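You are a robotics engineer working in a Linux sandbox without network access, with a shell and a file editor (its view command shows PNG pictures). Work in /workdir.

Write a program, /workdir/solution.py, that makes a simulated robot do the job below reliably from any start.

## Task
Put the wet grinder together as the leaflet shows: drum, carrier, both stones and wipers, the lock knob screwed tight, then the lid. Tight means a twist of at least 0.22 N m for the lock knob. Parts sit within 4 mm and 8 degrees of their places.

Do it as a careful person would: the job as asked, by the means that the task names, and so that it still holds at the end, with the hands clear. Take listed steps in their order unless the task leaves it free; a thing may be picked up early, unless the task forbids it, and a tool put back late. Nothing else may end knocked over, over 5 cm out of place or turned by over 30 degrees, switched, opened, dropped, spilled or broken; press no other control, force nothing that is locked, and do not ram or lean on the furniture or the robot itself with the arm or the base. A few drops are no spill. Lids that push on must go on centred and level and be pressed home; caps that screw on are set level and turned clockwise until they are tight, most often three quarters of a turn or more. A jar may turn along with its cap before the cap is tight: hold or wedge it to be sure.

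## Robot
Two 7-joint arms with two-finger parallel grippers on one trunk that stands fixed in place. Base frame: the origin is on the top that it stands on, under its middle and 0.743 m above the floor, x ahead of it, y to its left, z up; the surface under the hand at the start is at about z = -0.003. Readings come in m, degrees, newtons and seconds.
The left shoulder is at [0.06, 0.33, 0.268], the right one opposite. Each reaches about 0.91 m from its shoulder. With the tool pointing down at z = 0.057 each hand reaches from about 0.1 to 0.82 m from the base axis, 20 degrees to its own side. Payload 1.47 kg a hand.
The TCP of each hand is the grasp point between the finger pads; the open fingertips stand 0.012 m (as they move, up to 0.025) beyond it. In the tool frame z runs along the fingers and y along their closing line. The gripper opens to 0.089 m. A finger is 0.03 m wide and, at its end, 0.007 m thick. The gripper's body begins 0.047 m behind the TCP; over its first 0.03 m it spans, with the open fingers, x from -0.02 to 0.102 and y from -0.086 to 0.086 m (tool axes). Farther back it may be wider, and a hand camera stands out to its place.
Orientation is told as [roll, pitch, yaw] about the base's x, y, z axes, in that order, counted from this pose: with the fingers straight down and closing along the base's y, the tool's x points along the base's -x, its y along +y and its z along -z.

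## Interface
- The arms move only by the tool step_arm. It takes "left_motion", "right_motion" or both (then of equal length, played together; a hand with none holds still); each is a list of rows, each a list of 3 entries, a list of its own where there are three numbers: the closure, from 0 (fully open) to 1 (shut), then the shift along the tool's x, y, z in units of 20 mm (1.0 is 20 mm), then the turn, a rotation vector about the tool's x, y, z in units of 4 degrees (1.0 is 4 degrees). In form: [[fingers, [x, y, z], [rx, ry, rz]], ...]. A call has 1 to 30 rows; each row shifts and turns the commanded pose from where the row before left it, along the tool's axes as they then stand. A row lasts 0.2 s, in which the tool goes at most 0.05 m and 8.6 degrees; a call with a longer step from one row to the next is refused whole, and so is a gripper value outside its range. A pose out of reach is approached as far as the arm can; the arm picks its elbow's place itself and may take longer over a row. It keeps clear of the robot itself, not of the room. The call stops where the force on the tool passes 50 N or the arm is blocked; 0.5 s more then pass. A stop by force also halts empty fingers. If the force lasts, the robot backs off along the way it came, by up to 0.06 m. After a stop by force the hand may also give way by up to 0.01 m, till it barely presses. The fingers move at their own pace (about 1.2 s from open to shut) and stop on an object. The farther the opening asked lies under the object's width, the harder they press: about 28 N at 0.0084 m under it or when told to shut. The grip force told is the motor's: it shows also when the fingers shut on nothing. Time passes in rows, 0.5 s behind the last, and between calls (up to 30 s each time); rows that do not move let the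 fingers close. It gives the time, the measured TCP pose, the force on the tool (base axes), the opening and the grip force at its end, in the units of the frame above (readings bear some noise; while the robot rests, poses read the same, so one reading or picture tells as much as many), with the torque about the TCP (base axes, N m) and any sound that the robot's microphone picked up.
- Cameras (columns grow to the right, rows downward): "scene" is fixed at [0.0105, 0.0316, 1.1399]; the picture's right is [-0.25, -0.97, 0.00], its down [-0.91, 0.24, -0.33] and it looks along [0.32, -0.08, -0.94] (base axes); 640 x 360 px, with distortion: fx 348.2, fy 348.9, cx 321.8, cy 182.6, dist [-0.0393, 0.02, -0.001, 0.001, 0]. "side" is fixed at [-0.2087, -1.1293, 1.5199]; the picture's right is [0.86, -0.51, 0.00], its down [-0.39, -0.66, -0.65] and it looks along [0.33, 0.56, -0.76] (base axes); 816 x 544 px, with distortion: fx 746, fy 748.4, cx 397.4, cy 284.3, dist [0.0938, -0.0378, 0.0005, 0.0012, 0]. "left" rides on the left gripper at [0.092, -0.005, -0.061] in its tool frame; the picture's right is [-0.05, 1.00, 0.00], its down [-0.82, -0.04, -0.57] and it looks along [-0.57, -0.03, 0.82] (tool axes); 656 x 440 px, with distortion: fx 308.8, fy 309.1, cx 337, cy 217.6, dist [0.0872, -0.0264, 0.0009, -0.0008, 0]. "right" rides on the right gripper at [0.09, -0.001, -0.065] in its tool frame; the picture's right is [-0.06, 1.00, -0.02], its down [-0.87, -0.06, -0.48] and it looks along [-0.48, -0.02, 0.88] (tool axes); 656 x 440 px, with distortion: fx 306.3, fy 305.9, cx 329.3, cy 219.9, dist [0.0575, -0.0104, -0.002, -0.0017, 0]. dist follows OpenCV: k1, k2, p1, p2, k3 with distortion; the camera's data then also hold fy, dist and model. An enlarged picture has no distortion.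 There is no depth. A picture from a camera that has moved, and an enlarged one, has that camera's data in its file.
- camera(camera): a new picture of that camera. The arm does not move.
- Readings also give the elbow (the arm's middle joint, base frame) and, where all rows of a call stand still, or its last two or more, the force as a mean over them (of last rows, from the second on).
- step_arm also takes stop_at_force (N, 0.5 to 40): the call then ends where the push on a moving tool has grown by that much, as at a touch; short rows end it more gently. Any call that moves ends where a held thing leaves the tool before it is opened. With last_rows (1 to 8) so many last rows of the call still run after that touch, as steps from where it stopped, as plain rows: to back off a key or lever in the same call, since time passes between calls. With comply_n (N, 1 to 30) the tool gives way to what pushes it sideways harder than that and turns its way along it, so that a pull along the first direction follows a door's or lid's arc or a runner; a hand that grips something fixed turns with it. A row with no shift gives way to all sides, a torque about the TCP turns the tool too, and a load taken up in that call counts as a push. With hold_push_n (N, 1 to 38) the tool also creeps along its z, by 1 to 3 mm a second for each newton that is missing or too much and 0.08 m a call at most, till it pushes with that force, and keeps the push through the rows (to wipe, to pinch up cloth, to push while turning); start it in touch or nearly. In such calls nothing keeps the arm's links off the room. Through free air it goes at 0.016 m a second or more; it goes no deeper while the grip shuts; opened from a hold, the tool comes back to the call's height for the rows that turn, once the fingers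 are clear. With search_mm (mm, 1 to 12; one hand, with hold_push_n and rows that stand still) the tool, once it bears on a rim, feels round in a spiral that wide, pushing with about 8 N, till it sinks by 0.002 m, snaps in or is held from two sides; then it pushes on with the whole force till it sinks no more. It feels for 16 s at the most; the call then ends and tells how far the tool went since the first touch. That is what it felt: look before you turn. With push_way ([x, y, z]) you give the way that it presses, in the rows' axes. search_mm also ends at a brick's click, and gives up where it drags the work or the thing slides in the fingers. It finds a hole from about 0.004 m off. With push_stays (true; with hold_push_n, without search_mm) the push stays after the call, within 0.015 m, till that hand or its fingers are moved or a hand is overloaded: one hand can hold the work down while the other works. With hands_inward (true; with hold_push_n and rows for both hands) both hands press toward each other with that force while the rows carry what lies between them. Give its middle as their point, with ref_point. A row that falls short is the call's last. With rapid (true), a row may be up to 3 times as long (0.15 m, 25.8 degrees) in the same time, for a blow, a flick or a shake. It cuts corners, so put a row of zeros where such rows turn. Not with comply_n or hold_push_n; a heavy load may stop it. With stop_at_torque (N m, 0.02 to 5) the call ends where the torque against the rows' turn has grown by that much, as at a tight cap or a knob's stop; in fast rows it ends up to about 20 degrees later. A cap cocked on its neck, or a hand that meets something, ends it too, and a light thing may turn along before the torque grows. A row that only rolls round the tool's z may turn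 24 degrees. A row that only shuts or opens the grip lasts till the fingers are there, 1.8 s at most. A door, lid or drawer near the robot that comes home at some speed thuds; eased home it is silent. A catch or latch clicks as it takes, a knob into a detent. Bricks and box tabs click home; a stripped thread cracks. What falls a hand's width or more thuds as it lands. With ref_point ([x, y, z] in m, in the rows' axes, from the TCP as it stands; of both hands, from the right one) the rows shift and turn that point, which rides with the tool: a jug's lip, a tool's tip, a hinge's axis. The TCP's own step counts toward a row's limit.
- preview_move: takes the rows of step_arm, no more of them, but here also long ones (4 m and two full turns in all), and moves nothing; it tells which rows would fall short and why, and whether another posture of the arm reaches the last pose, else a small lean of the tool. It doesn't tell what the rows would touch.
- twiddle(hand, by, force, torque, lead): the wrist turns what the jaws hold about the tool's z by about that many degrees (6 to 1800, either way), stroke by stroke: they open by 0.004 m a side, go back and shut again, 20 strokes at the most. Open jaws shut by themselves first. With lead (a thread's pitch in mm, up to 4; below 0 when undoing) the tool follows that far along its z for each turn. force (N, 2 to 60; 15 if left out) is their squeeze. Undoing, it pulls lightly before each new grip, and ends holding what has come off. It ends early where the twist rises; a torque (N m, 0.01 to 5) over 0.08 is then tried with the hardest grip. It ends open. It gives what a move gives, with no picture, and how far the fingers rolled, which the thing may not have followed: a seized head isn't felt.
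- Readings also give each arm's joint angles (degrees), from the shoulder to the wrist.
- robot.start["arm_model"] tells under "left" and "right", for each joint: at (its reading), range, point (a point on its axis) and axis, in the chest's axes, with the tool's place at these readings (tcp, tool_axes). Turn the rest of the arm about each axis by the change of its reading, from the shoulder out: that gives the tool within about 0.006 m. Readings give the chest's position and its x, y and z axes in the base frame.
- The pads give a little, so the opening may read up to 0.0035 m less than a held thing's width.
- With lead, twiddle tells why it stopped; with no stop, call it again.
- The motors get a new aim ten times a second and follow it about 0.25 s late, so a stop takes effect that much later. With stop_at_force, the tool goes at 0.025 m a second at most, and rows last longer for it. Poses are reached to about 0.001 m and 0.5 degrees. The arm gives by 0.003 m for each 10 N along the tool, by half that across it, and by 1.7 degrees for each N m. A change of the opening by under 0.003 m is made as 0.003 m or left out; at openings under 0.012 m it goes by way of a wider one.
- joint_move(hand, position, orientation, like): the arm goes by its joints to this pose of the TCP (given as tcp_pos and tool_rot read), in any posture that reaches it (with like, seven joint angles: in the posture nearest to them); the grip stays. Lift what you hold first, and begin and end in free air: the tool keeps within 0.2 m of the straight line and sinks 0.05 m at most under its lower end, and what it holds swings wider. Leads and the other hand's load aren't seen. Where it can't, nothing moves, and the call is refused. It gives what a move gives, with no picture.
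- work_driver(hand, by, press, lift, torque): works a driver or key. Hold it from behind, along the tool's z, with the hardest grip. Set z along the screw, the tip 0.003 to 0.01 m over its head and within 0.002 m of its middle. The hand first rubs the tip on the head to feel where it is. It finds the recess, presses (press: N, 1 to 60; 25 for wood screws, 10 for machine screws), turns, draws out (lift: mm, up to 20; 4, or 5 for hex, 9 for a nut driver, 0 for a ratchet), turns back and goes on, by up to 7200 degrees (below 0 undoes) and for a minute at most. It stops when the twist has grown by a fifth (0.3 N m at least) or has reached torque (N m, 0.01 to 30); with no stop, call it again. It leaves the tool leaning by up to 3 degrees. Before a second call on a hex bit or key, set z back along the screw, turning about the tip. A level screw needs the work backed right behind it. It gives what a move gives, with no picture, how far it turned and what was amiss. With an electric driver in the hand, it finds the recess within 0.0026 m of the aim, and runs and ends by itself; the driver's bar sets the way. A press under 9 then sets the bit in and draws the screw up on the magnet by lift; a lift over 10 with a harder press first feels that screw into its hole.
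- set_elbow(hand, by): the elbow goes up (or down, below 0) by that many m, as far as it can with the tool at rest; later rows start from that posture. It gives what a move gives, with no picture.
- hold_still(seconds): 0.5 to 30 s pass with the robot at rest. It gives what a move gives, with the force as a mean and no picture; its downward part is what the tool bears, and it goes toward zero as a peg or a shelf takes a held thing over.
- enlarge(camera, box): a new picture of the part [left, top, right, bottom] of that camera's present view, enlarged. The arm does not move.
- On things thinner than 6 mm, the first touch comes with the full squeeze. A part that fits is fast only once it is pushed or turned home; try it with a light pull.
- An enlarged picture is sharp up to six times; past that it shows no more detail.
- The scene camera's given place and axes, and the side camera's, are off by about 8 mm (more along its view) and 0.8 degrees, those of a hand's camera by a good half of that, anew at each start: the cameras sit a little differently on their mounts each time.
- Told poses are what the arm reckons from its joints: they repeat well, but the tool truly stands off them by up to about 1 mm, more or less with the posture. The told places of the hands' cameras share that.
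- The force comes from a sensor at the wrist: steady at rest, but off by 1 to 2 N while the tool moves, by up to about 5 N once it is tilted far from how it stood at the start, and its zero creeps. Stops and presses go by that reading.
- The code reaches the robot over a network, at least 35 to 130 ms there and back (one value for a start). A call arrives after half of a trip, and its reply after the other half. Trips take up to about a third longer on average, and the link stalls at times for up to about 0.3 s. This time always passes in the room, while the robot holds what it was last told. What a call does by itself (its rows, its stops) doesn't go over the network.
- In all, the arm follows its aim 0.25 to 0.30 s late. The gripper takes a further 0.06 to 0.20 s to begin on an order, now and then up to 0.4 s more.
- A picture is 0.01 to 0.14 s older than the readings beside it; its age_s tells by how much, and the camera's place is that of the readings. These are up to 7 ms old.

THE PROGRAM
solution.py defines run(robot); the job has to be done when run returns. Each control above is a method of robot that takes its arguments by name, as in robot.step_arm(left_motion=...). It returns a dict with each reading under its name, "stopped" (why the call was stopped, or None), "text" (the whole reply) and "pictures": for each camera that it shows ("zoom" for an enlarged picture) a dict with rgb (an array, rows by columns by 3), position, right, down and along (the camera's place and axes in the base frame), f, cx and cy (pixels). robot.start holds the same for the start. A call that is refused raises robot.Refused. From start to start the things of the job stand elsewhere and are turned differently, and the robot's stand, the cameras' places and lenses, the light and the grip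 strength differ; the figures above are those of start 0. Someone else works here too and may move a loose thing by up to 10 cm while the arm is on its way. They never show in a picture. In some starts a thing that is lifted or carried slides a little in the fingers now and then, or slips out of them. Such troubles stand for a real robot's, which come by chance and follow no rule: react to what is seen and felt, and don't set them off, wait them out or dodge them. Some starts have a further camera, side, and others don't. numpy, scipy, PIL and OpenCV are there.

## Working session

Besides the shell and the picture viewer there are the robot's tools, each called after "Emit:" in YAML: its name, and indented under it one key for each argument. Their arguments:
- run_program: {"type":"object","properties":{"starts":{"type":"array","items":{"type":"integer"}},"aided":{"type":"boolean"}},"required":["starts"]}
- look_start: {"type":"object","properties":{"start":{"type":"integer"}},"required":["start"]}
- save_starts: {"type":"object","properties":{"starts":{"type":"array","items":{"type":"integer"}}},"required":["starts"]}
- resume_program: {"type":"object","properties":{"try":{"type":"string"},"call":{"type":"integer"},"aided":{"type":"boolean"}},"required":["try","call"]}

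Start 0 reads:
time: 0.0
left_tcp_pos: [0.3173, 0.048, 0.382]
left_tool_rot: [0.1, 0.0, 0.0]
left_contact_force: [0.0, 0.0, 0.0]
left_moment: [0.0, 0.0, 0.0]
left_finger_gap: 0.0888
left_gripper_force: 0.2
left_joint angles: [41.4, -17.7, 5.0, 109.6, 1.5, 88.1, -133.9]
left_elbow: [0.0269, 0.3531, 0.5629]
right_tcp_pos: [0.3392, -0.3144, 0.3536]
right_tool_rot: [-0.2, 0.0, 0.1]
right_contact_force: [0.0, 0.0, 0.0]
right_moment: [0.0, 0.0, 0.0]
right_finger_gap: 0.0888
right_gripper_force: 0.1
right_joint angles: [59.3, -50.5, -32.5, 127.9, -24.9, 97.2, -146.1]
right_elbow: [-0.0169, -0.514, 0.489]
chest position: [-0.0002, -0.0001, 0.268]
chest axes: [[1.0, 0.0004, 0.0], [-0.0004, 1.0, 0.0], [0.0, 0.0, 1.0]]
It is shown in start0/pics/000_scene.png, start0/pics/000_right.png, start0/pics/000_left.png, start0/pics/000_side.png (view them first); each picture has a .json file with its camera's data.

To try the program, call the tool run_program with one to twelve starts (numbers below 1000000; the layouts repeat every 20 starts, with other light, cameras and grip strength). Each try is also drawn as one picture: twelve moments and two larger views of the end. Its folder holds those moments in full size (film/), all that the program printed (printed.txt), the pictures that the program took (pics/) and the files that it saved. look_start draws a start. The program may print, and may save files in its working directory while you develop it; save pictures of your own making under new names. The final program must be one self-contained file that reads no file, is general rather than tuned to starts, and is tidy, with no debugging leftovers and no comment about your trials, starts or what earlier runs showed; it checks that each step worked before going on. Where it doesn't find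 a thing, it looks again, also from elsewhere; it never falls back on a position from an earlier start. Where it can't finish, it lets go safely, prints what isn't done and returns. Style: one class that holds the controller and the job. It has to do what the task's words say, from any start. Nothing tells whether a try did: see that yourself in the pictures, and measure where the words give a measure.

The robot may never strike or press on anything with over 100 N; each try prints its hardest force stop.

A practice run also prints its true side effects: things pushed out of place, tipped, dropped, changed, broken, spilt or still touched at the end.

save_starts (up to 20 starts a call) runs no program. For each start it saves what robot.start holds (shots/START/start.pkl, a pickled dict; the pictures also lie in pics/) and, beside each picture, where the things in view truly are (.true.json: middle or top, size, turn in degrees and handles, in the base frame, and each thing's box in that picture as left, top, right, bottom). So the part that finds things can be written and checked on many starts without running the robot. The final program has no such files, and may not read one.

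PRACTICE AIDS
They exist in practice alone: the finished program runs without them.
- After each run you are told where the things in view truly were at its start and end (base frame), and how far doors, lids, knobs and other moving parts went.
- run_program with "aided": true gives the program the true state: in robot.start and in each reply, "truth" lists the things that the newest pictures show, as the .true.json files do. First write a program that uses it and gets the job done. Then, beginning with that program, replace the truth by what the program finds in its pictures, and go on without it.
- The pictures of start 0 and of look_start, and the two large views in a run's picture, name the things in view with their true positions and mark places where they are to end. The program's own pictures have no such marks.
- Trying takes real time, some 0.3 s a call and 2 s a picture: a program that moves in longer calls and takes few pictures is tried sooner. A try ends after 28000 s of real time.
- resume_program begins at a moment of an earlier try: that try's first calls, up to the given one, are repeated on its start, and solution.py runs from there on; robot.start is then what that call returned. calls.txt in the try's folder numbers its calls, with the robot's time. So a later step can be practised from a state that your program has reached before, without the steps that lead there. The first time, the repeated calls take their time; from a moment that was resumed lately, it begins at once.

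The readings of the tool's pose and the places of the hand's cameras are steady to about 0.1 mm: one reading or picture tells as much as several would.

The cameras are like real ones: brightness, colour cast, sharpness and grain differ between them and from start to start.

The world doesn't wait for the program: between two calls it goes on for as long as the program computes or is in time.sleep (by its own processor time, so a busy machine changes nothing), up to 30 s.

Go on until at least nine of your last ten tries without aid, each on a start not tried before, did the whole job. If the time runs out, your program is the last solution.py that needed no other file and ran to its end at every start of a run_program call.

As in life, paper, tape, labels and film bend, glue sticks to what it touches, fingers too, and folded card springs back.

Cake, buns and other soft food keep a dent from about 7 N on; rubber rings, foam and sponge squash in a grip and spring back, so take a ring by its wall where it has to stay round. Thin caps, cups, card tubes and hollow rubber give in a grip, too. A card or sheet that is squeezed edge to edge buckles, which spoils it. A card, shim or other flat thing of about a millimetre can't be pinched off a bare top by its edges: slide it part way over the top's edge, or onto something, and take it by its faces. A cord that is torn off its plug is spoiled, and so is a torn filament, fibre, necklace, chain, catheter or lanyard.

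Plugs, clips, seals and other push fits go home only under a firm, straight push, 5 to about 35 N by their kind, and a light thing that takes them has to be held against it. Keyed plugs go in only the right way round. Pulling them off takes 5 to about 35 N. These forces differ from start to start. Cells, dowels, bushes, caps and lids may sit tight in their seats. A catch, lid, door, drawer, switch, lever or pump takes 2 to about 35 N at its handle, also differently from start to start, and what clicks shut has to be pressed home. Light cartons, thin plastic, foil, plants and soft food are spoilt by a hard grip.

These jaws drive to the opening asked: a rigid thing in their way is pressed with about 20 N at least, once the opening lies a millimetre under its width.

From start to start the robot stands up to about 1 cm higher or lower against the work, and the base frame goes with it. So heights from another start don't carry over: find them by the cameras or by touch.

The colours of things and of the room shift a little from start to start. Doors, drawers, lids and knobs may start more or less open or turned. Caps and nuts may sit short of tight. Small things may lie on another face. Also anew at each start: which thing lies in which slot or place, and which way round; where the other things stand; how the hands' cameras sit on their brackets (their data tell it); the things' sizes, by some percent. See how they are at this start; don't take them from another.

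```bash
cd /workdir; ls -laR . | head -60; nproc; python3 --version; pip list 2>/dev/null
```

```text
.:
total 16
drwxr-xr-x  4 agent agent 4096 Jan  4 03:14 .
drwxr-xr-x 22 root  root  4096 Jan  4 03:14 ..
drwxr-xr-x  2 agent agent 4096 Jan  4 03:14 pics
drwxr-xr-x  3 agent agent 4096 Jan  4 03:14 start0

./pics:
total 8
drwxr-xr-x 2 agent agent 4096 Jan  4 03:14 .
drwxr-xr-x 4 agent agent 4096 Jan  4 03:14 ..

./start0:
total 12
drwxr-xr-x 3 agent agent 4096 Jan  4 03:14 .
drwxr-xr-x 4 agent agent 4096 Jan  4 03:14 ..
drwxr-xr-x 2 agent agent 4096 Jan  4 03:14 pics

./start0/pics:
total 1744
drwxr-xr-x 2 agent agent   4096 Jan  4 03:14 .
drwxr-xr-x 3 agent agent   4096 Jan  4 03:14 ..
-rw-r--r-- 1 agent agent    276 Jan  1  1970 000_left.json
-rw-r--r-- 1 agent agent 360689 Jan  1  1970 000_left.png
-rw-r--r-- 1 agent agent    277 Jan  1  1970 000_right.json
-rw-r--r-- 1 agent agent 416180 Jan  1  1970 000_right.png
-rw-r--r-- 1 agent agent    274 Jan  1  1970 000_scene.json
-rw-r--r-- 1 agent agent 338722 Jan  1  1970 000_scene.png
-rw-r--r-- 1 agent agent    277 Jan  1  1970 000_side.json
-rw-r--r-- 1 agent agent 636393 Jan  1  1970 000_side.png
2
Python 3.13.15
```

View /workdir/start0/pics/000_scene.png

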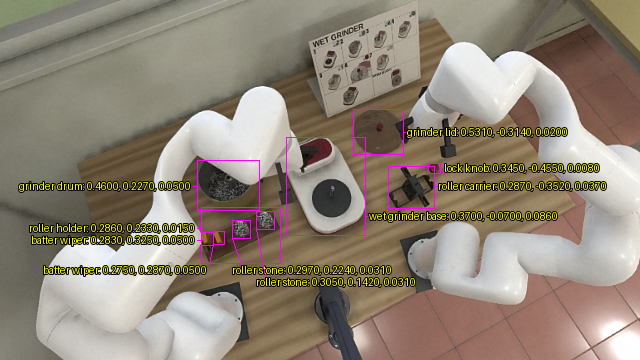

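View /workdir/start0/pics/000_side.png

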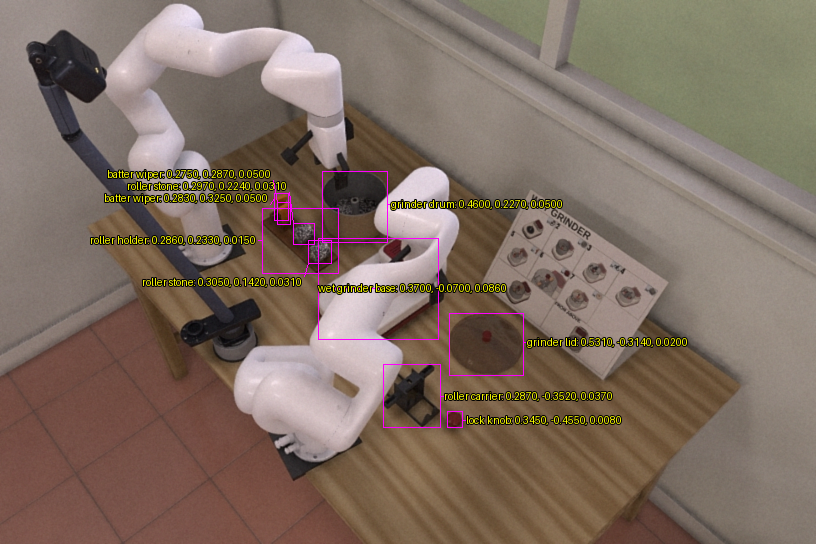

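View /workdir/start0/pics/000_left.png

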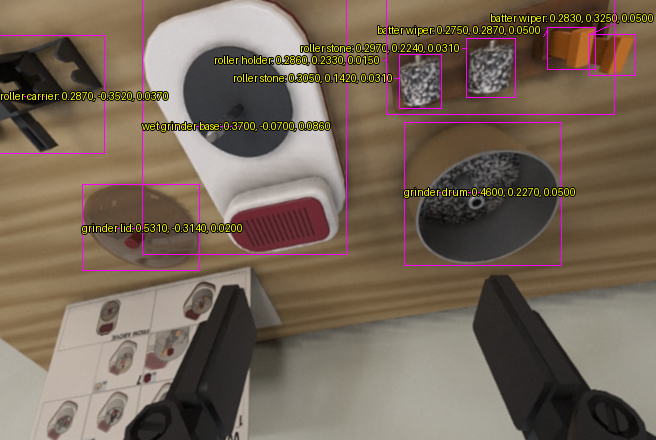

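View /workdir/start0/pics/000_right.png

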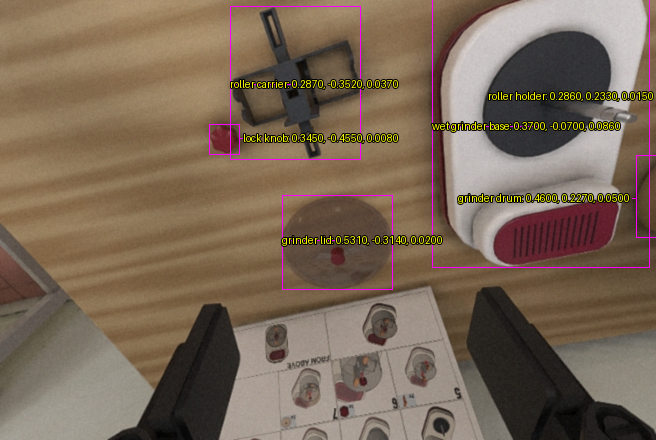

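Emit:
save_starts:
  starts: [0,1,2,3,4,5,6,7,8,9,10,11,12,13,14,15,16,17,18,19]

```text
shots/0: start.pkl, pics/000_scene.true.json, pics/000_right.true.json, pics/000_left.true.json, pics/000_side.true.json
shots/1: start.pkl, pics/000_scene.true.json, pics/000_right.true.json, pics/000_left.true.json, pics/000_side.true.json
shots/2: start.pkl, pics/000_scene.true.json, pics/000_right.true.json, pics/000_left.true.json, pics/000_side.true.json
shots/3: start.pkl, pics/000_scene.true.json, pics/000_right.true.json, pics/000_left.true.json, pics/000_side.true.json
shots/4: start.pkl, pics/000_scene.true.json, pics/000_right.true.json, pics/000_left.true.json, pics/000_side.true.json
shots/5: start.pkl, pics/000_scene.true.json, pics/000_right.true.json, pics/000_left.true.json, pics/000_side.true.json
shots/6: start.pkl, pics/000_scene.true.json, pics/000_right.true.json, pics/000_left.true.json, pics/000_side.true.json
shots/7: start.pkl, pics/000_scene.true.json, pics/000_right.true.json, pics/000_left.true.json, pics/000_side.true.json
shots/8: start.pkl, pics/000_scene.true.json, pics/000_right.true.json, pics/000_left.true.json, pics/000_side.true.json
shots/9: start.pkl, pics/000_scene.true.json, pics/000_right.true.json, pics/000_left.true.json, pics/000_side.true.json
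shots/10: start.pkl, pics/000_scene.true.json, pics/000_right.true.json, pics/000_left.true.json, pics/000_side.true.json
shots/11: start.pkl, pics/000_scene.true.json, pics/000_right.true.json, pics/000_left.true.json, pics/000_side.true.json
shots/12: start.pkl, pics/000_scene.true.json, pics/000_right.true.json, pics/000_left.true.json, pics/000_side.true.json
shots/13: start.pkl, pics/000_scene.true.json, pics/000_right.true.json, pics/000_left.true.json, pics/000_side.true.json
shots/14: start.pkl, pics/000_scene.true.json, pics/000_right.true.json, pics/000_left.true.json, pics/000_side.true.json
shots/15: start.pkl, pics/000_scene.true.json, pics/000_right.true.json, pics/000_left.true.json, pics/000_side.true.json
shots/16: start.pkl, pics/000_scene.true.json, pics/000_right.true.json, pics/000_left.true.json, pics/000_side.true.json
shots/17: start.pkl, pics/000_scene.true.json, pics/000_right.true.json, pics/000_left.true.json, pics/000_side.true.json
shots/18: start.pkl, pics/000_scene.true.json, pics/000_right.true.json, pics/000_left.true.json, pics/000_side.true.json
shots/19: start.pkl, pics/000_scene.true.json, pics/000_right.true.json, pics/000_left.true.json, pics/000_side.true.json
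```

```bash
cd /workdir; cat start0/pics/*.json; python3 -c "
import numpy, scipy, cv2, PIL; print(numpy.__version__, scipy.__version__, cv2.__version__, PIL.__version__)"; python3 -c "import matplotlib; print(matplotlib.__version__)"; free -g
```

```text
{"position": [0.2259, 0.0445, 0.4426], "right": [0.0507, 0.9987, -0.0031], "down": [0.8231, -0.04, 0.5665], "along": [0.5656, -0.0312, -0.824], "f": 308.8, "cx": 337.0, "cy": 217.6, "fy": 309.1, "dist": [0.0872, -0.0264, 0.0009, -0.0008, 0], "model": "radial", "age_s": 0.026}{"position": [0.2491, -0.315, 0.4183], "right": [0.0603, 0.9981, 0.0134], "down": [0.8742, -0.0592, 0.482], "along": [0.4819, -0.0174, -0.8761], "f": 306.3, "cx": 329.3, "cy": 219.9, "fy": 305.9, "dist": [0.0575, -0.0104, -0.002, -0.0017, 0], "model": "radial", "age_s": 0.052}{"position": [0.0105, 0.0316, 1.1399], "right": [-0.2528, -0.9675, 0.0], "down": [-0.9142, 0.2389, -0.3272], "along": [0.3166, -0.0827, -0.9449], "f": 348.2, "cx": 321.8, "cy": 182.6, "fy": 348.9, "dist": [-0.0393, 0.02, -0.001, 0.001, 0], "model": "radial", "age_s": 0.043}{"position": [-0.2087, -1.1293, 1.5199], "right": [0.8629, -0.5054, 0.0], "down": [-0.3858, -0.6587, -0.646], "along": [0.3265, 0.5574, -0.7634], "f": 746.0, "cx": 397.4, "cy": 284.3, "fy": 748.4, "dist": [0.0938, -0.0378, 0.0005, 0.0012, 0], "model": "radial", "age_s": 0.021}2.3.5 1.16.1 4.12.0 12.3.0
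               total        used        free      shared  buff/cache   available
Mem:               3           0           3           0           0           3
Swap:              0           0           0Traceback (most recent call last):
  File "<string>", line 1, in <module>
    import matplotlib; print(matplotlib.__version__)
    ^^^^^^^^^^^^^^^^^
ModuleNotFoundError: No module named 'matplotlib'
```

```bash
cd /workdir; ls -R shots/0 shots/1; cat shots/0/pics/000_scene.true.json; echo; python3 -c "
import pickle
d=pickle.load(open('shots/0/start.pkl','rb'))
for k,v in d.items():
    if k=='pictures':
        for c,p in v.items(): print(c,{a:(b if a!='rgb' else b.shape) for a,b in p.items()})
    else: print(k,':',v)
"
```

```text
shots/0:
pics
start.pkl

shots/0/pics:
000_left.json
000_left.png
000_left.true.json
000_right.json
000_right.png
000_right.true.json
000_scene.json
000_scene.png
000_scene.true.json
000_side.json
000_side.png
000_side.true.json

shots/1:
pics
start.pkl

shots/1/pics:
000_left.json
000_left.png
000_left.true.json
000_right.json
000_right.png
000_right.true.json
000_scene.json
000_scene.png
000_scene.true.json
000_side.json
000_side.png
000_side.true.json
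{"time_s": 0.0, "things": [{"name": "wet grinder base", "centre": [0.37, -0.07, 0.086], "size": [0.198, 0.312, 0.178], "yaw": -80.0, "tilt": 0, "foot_top_z": [-0.003, 0.175], "box": [286, 137, 365, 235]}, {"name": "grinder drum", "centre": [0.46, 0.227, 0.05], "size": [0.179, 0.179, 0.106], "yaw": -60.0, "tilt": 0, "foot_top_z": [-0.003, 0.103], "box": [197, 160, 259, 210]}, {"name": "roller carrier", "centre": [0.287, -0.352, 0.037], "size": [0.146, 0.149, 0.08], "yaw": -77.0, "tilt": 0, "foot_top_z": [-0.003, 0.077], "box": [388, 166, 434, 208]}, {"name": "roller stone", "centre": [0.297, 0.224, 0.031], "size": [0.061, 0.046, 0.046], "yaw": -173.0, "tilt": 3, "foot_top_z": [0.007, 0.056], "box": [232, 220, 250, 238]}, {"name": "roller stone", "centre": [0.305, 0.142, 0.031], "size": [0.061, 0.046, 0.046], "yaw": -168.0, "tilt": 0, "foot_top_z": [0.008, 0.054], "box": [256, 211, 274, 229]}, {"name": "batter wiper", "centre": [0.283, 0.325, 0.05], "size": [0.013, 0.033, 0.083], "yaw": 93.0, "tilt": 0, "foot_top_z": [0.008, 0.091], "box": [201, 232, 213, 245]}, {"name": "batter wiper", "centre": [0.275, 0.287, 0.05], "size": [0.013, 0.033, 0.083], "yaw": 102.0, "tilt": 0, "foot_top_z": [0.008, 0.091], "box": [213, 231, 224, 244]}, {"name": "grinder lid", "centre": [0.531, -0.314, 0.02], "size": [0.181, 0.181, 0.046], "yaw": -95.0, "tilt": 0, "foot_top_z": [-0.003, 0.043], "box": [353, 109, 403, 154]}, {"name": "lock knob", "centre": [0.345, -0.455, 0.008], "size": [0.034, 0.03, 0.022], "yaw": -54.0, "tilt": 0, "foot_top_z": [-0.003, 0.019], "box": [428, 163, 440, 173]}, {"name": "roller holder", "centre": [0.286, 0.233, 0.015], "size": [0.25, 0.078, 0.037], "yaw": -78.0, "tilt": 0, "foot_top_z": [-0.003, 0.034], "box": [201, 207, 280, 263]}]}
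stopped : None
text : time: 0.0
left_tcp_pos: [0.3173, 0.048, 0.382]
left_tool_rot: [0.1, 0.0, 0.0]
left_contact_force: [0.0, 0.0, 0.0]
left_moment: [0.0, 0.0, 0.0]
left_finger_gap: 0.0888
left_gripper_force: 0.2
left_joint angles: [41.4, -17.7, 5.0, 109.6, 1.5, 88.1, -133.9]
left_elbow: [0.0269, 0.3531, 0.5629]
right_tcp_pos: [0.3392, -0.3144, 0.3536]
right_tool_rot: [-0.2, 0.0, 0.1]
right_contact_force: [0.0, 0.0, 0.0]
right_moment: [0.0, 0.0, 0.0]
right_finger_gap: 0.0888
right_gripper_force: 0.1
right_joint angles: [59.3, -50.5, -32.5, 127.9, -24.9, 97.2, -146.1]
right_elbow: [-0.0169, -0.514, 0.489]
chest position: [-0.0002, -0.0001, 0.268]
chest axes: [[1.0, 0.0004, 0.0], [-0.0004, 1.0, 0.0], [0.0, 0.0, 1.0]]
time : 0.0
left_tcp_pos : [0.3173, 0.048, 0.382]
left_tool_rot : [0.1, 0.0, 0.0]
left_contact_force : [0.0, 0.0, 0.0]
left_moment : [0.0, 0.0, 0.0]
left_finger_gap : 0.0888
left_gripper_force : 0.2
left_joint angles : [41.4, -17.7, 5.0, 109.6, 1.5, 88.1, -133.9]
left_elbow : [0.0269, 0.3531, 0.5629]
right_tcp_pos : [0.3392, -0.3144, 0.3536]
right_tool_rot : [-0.2, 0.0, 0.1]
right_contact_force : [0.0, 0.0, 0.0]
right_moment : [0.0, 0.0, 0.0]
right_finger_gap : 0.0888
right_gripper_force : 0.1
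right_joint angles : [59.3, -50.5, -32.5, 127.9, -24.9, 97.2, -146.1]
right_elbow : [-0.0169, -0.514, 0.489]
chest position : [-0.0002, -0.0001, 0.268]
chest axes : [[1.0, 0.0004, 0.0], [-0.0004, 1.0, 0.0], [0.0, 0.0, 1.0]]
scene {'position': array([0.0105, 0.0316, 1.1399]), 'right': array([-0.2528, -0.9675,  0.    ]), 'down': array([-0.9142,  0.2389, -0.3272]), 'along': array([ 0.3166, -0.0827, -0.9449]), 'f': 348.2, 'cx': 321.8, 'cy': 182.6, 'fy': 348.9, 'dist': array([-0.0393,  0.02  , -0.001 ,  0.001 ,  0.    ]), 'model': 'radial', 'age_s': 0.043, 'rgb': (360, 640, 3)}
right {'position': array([ 0.2491, -0.315 ,  0.4183]), 'right': array([0.0603, 0.9981, 0.0134]), 'down': array([ 0.8742, -0.0592,  0.482 ]), 'along': array([ 0.4819, -0.0174, -0.8761]), 'f': 306.3, 'cx': 329.3, 'cy': 219.9, 'fy': 305.9, 'dist': array([ 0.0575, -0.0104, -0.002 , -0.0017,  0.    ]), 'model': 'radial', 'age_s': 0.052, 'rgb': (440, 656, 3)}
left {'position': array([0.2259, 0.0445, 0.4426]), 'right': array([ 0.0507,  0.9987, -0.0031]), 'down': array([ 0.8231, -0.04  ,  0.5665]), 'along': array([ 0.5656, -0.0312, -0.824 ]), 'f': 308.8, 'cx': 337.0, 'cy': 217.6, 'fy': 309.1, 'dist': array([ 0.0872, -0.0264,  0.0009, -0.0008,  0.    ]), 'model': 'radial', 'age_s': 0.026, 'rgb': (440, 656, 3)}
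side {'position': array([-0.2087, -1.1293,  1.5199]), 'right': array([ 0.8629, -0.5054,  0.    ]), 'down': array([-0.3858, -0.6587, -0.646 ]), 'along': array([ 0.3265,  0.5574, -0.7634]), 'f': 746.0, 'cx': 397.4, 'cy': 284.3, 'fy': 748.4, 'dist': array([ 0.0938, -0.0378,  0.0005,  0.0012,  0.    ]), 'model': 'radial', 'age_s': 0.021, 'rgb': (544, 816, 3)}
arm_model : {'left': {'at': [41.43, -17.75, 5.03, 109.63, 1.48, 88.1, -133.9], 'range': [[-175.0, 175.0], [-116.0, 118.0], [-175.0, 175.0], [-3.0, 181.0], [-175.0, 175.0], [-95.0, 178.0], [-175.0, 175.0]], 'point': [[0.06, 0.33, 0.0], [0.06, 0.33, 0.0], [-0.007, 0.3891, 0.2791], [0.0273, 0.3527, 0.295], [0.2647, 0.1024, 0.3608], [0.2647, 0.1024, 0.3608], [0.3174, 0.0477, 0.2637]], 'axis': [[0.0, 0.0, -1.0], [0.6617, 0.7498, 0.0], [0.2285, -0.2017, -0.9524], [0.7217, 0.6916, 0.0267], [-0.6921, 0.721, 0.034], [0.7214, 0.6925, 0.0009], [0.0, -0.0013, 1.0]], 'slides': [False, False, False, False, False, False, False], 'tcp': [0.3174, 0.0479, 0.1139], 'tool_axes': [[-1.0, 0.0012, 0.0], [0.0012, 1.0, 0.0013], [0.0, 0.0013, -1.0]]}, 'right': {'at': [59.29, -50.46, -32.51, 127.88, -24.86, 97.16, -146.11], 'range': [[-175.0, 175.0], [-116.0, 118.0], [-175.0, 175.0], [-3.0, 181.0], [-175.0, 175.0], [-95.0, 178.0], [-175.0, 175.0]], 'point': [[0.06, -0.33, 0.0], [0.06, -0.33, 0.0], [-0.0554, -0.5243, 0.1866], [-0.0167, -0.5144, 0.2207], [0.2761, -0.3561, 0.3325], [0.2761, -0.3561, 0.3325], [0.3391, -0.314, 0.2353]], 'axis': [[0.0, 0.0, 1.0], [-0.8598, 0.5107, 0.0], [-0.3938, -0.663, 0.6367], [-0.5503, 0.7249, 0.4145], [0.823, 0.5548, 0.1223], [-0.5587, 0.8294, -0.0031], [-0.0002, -0.0038, -1.0]], 'slides': [False, False, False, False, False, False, False], 'tcp': [0.3391, -0.3146, 0.0855], 'tool_axes': [[-1.0, -0.0014, 0.0002], [-0.0014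, 1.0, -0.0038], [-0.0002, -0.0038, -1.0]]}}
```

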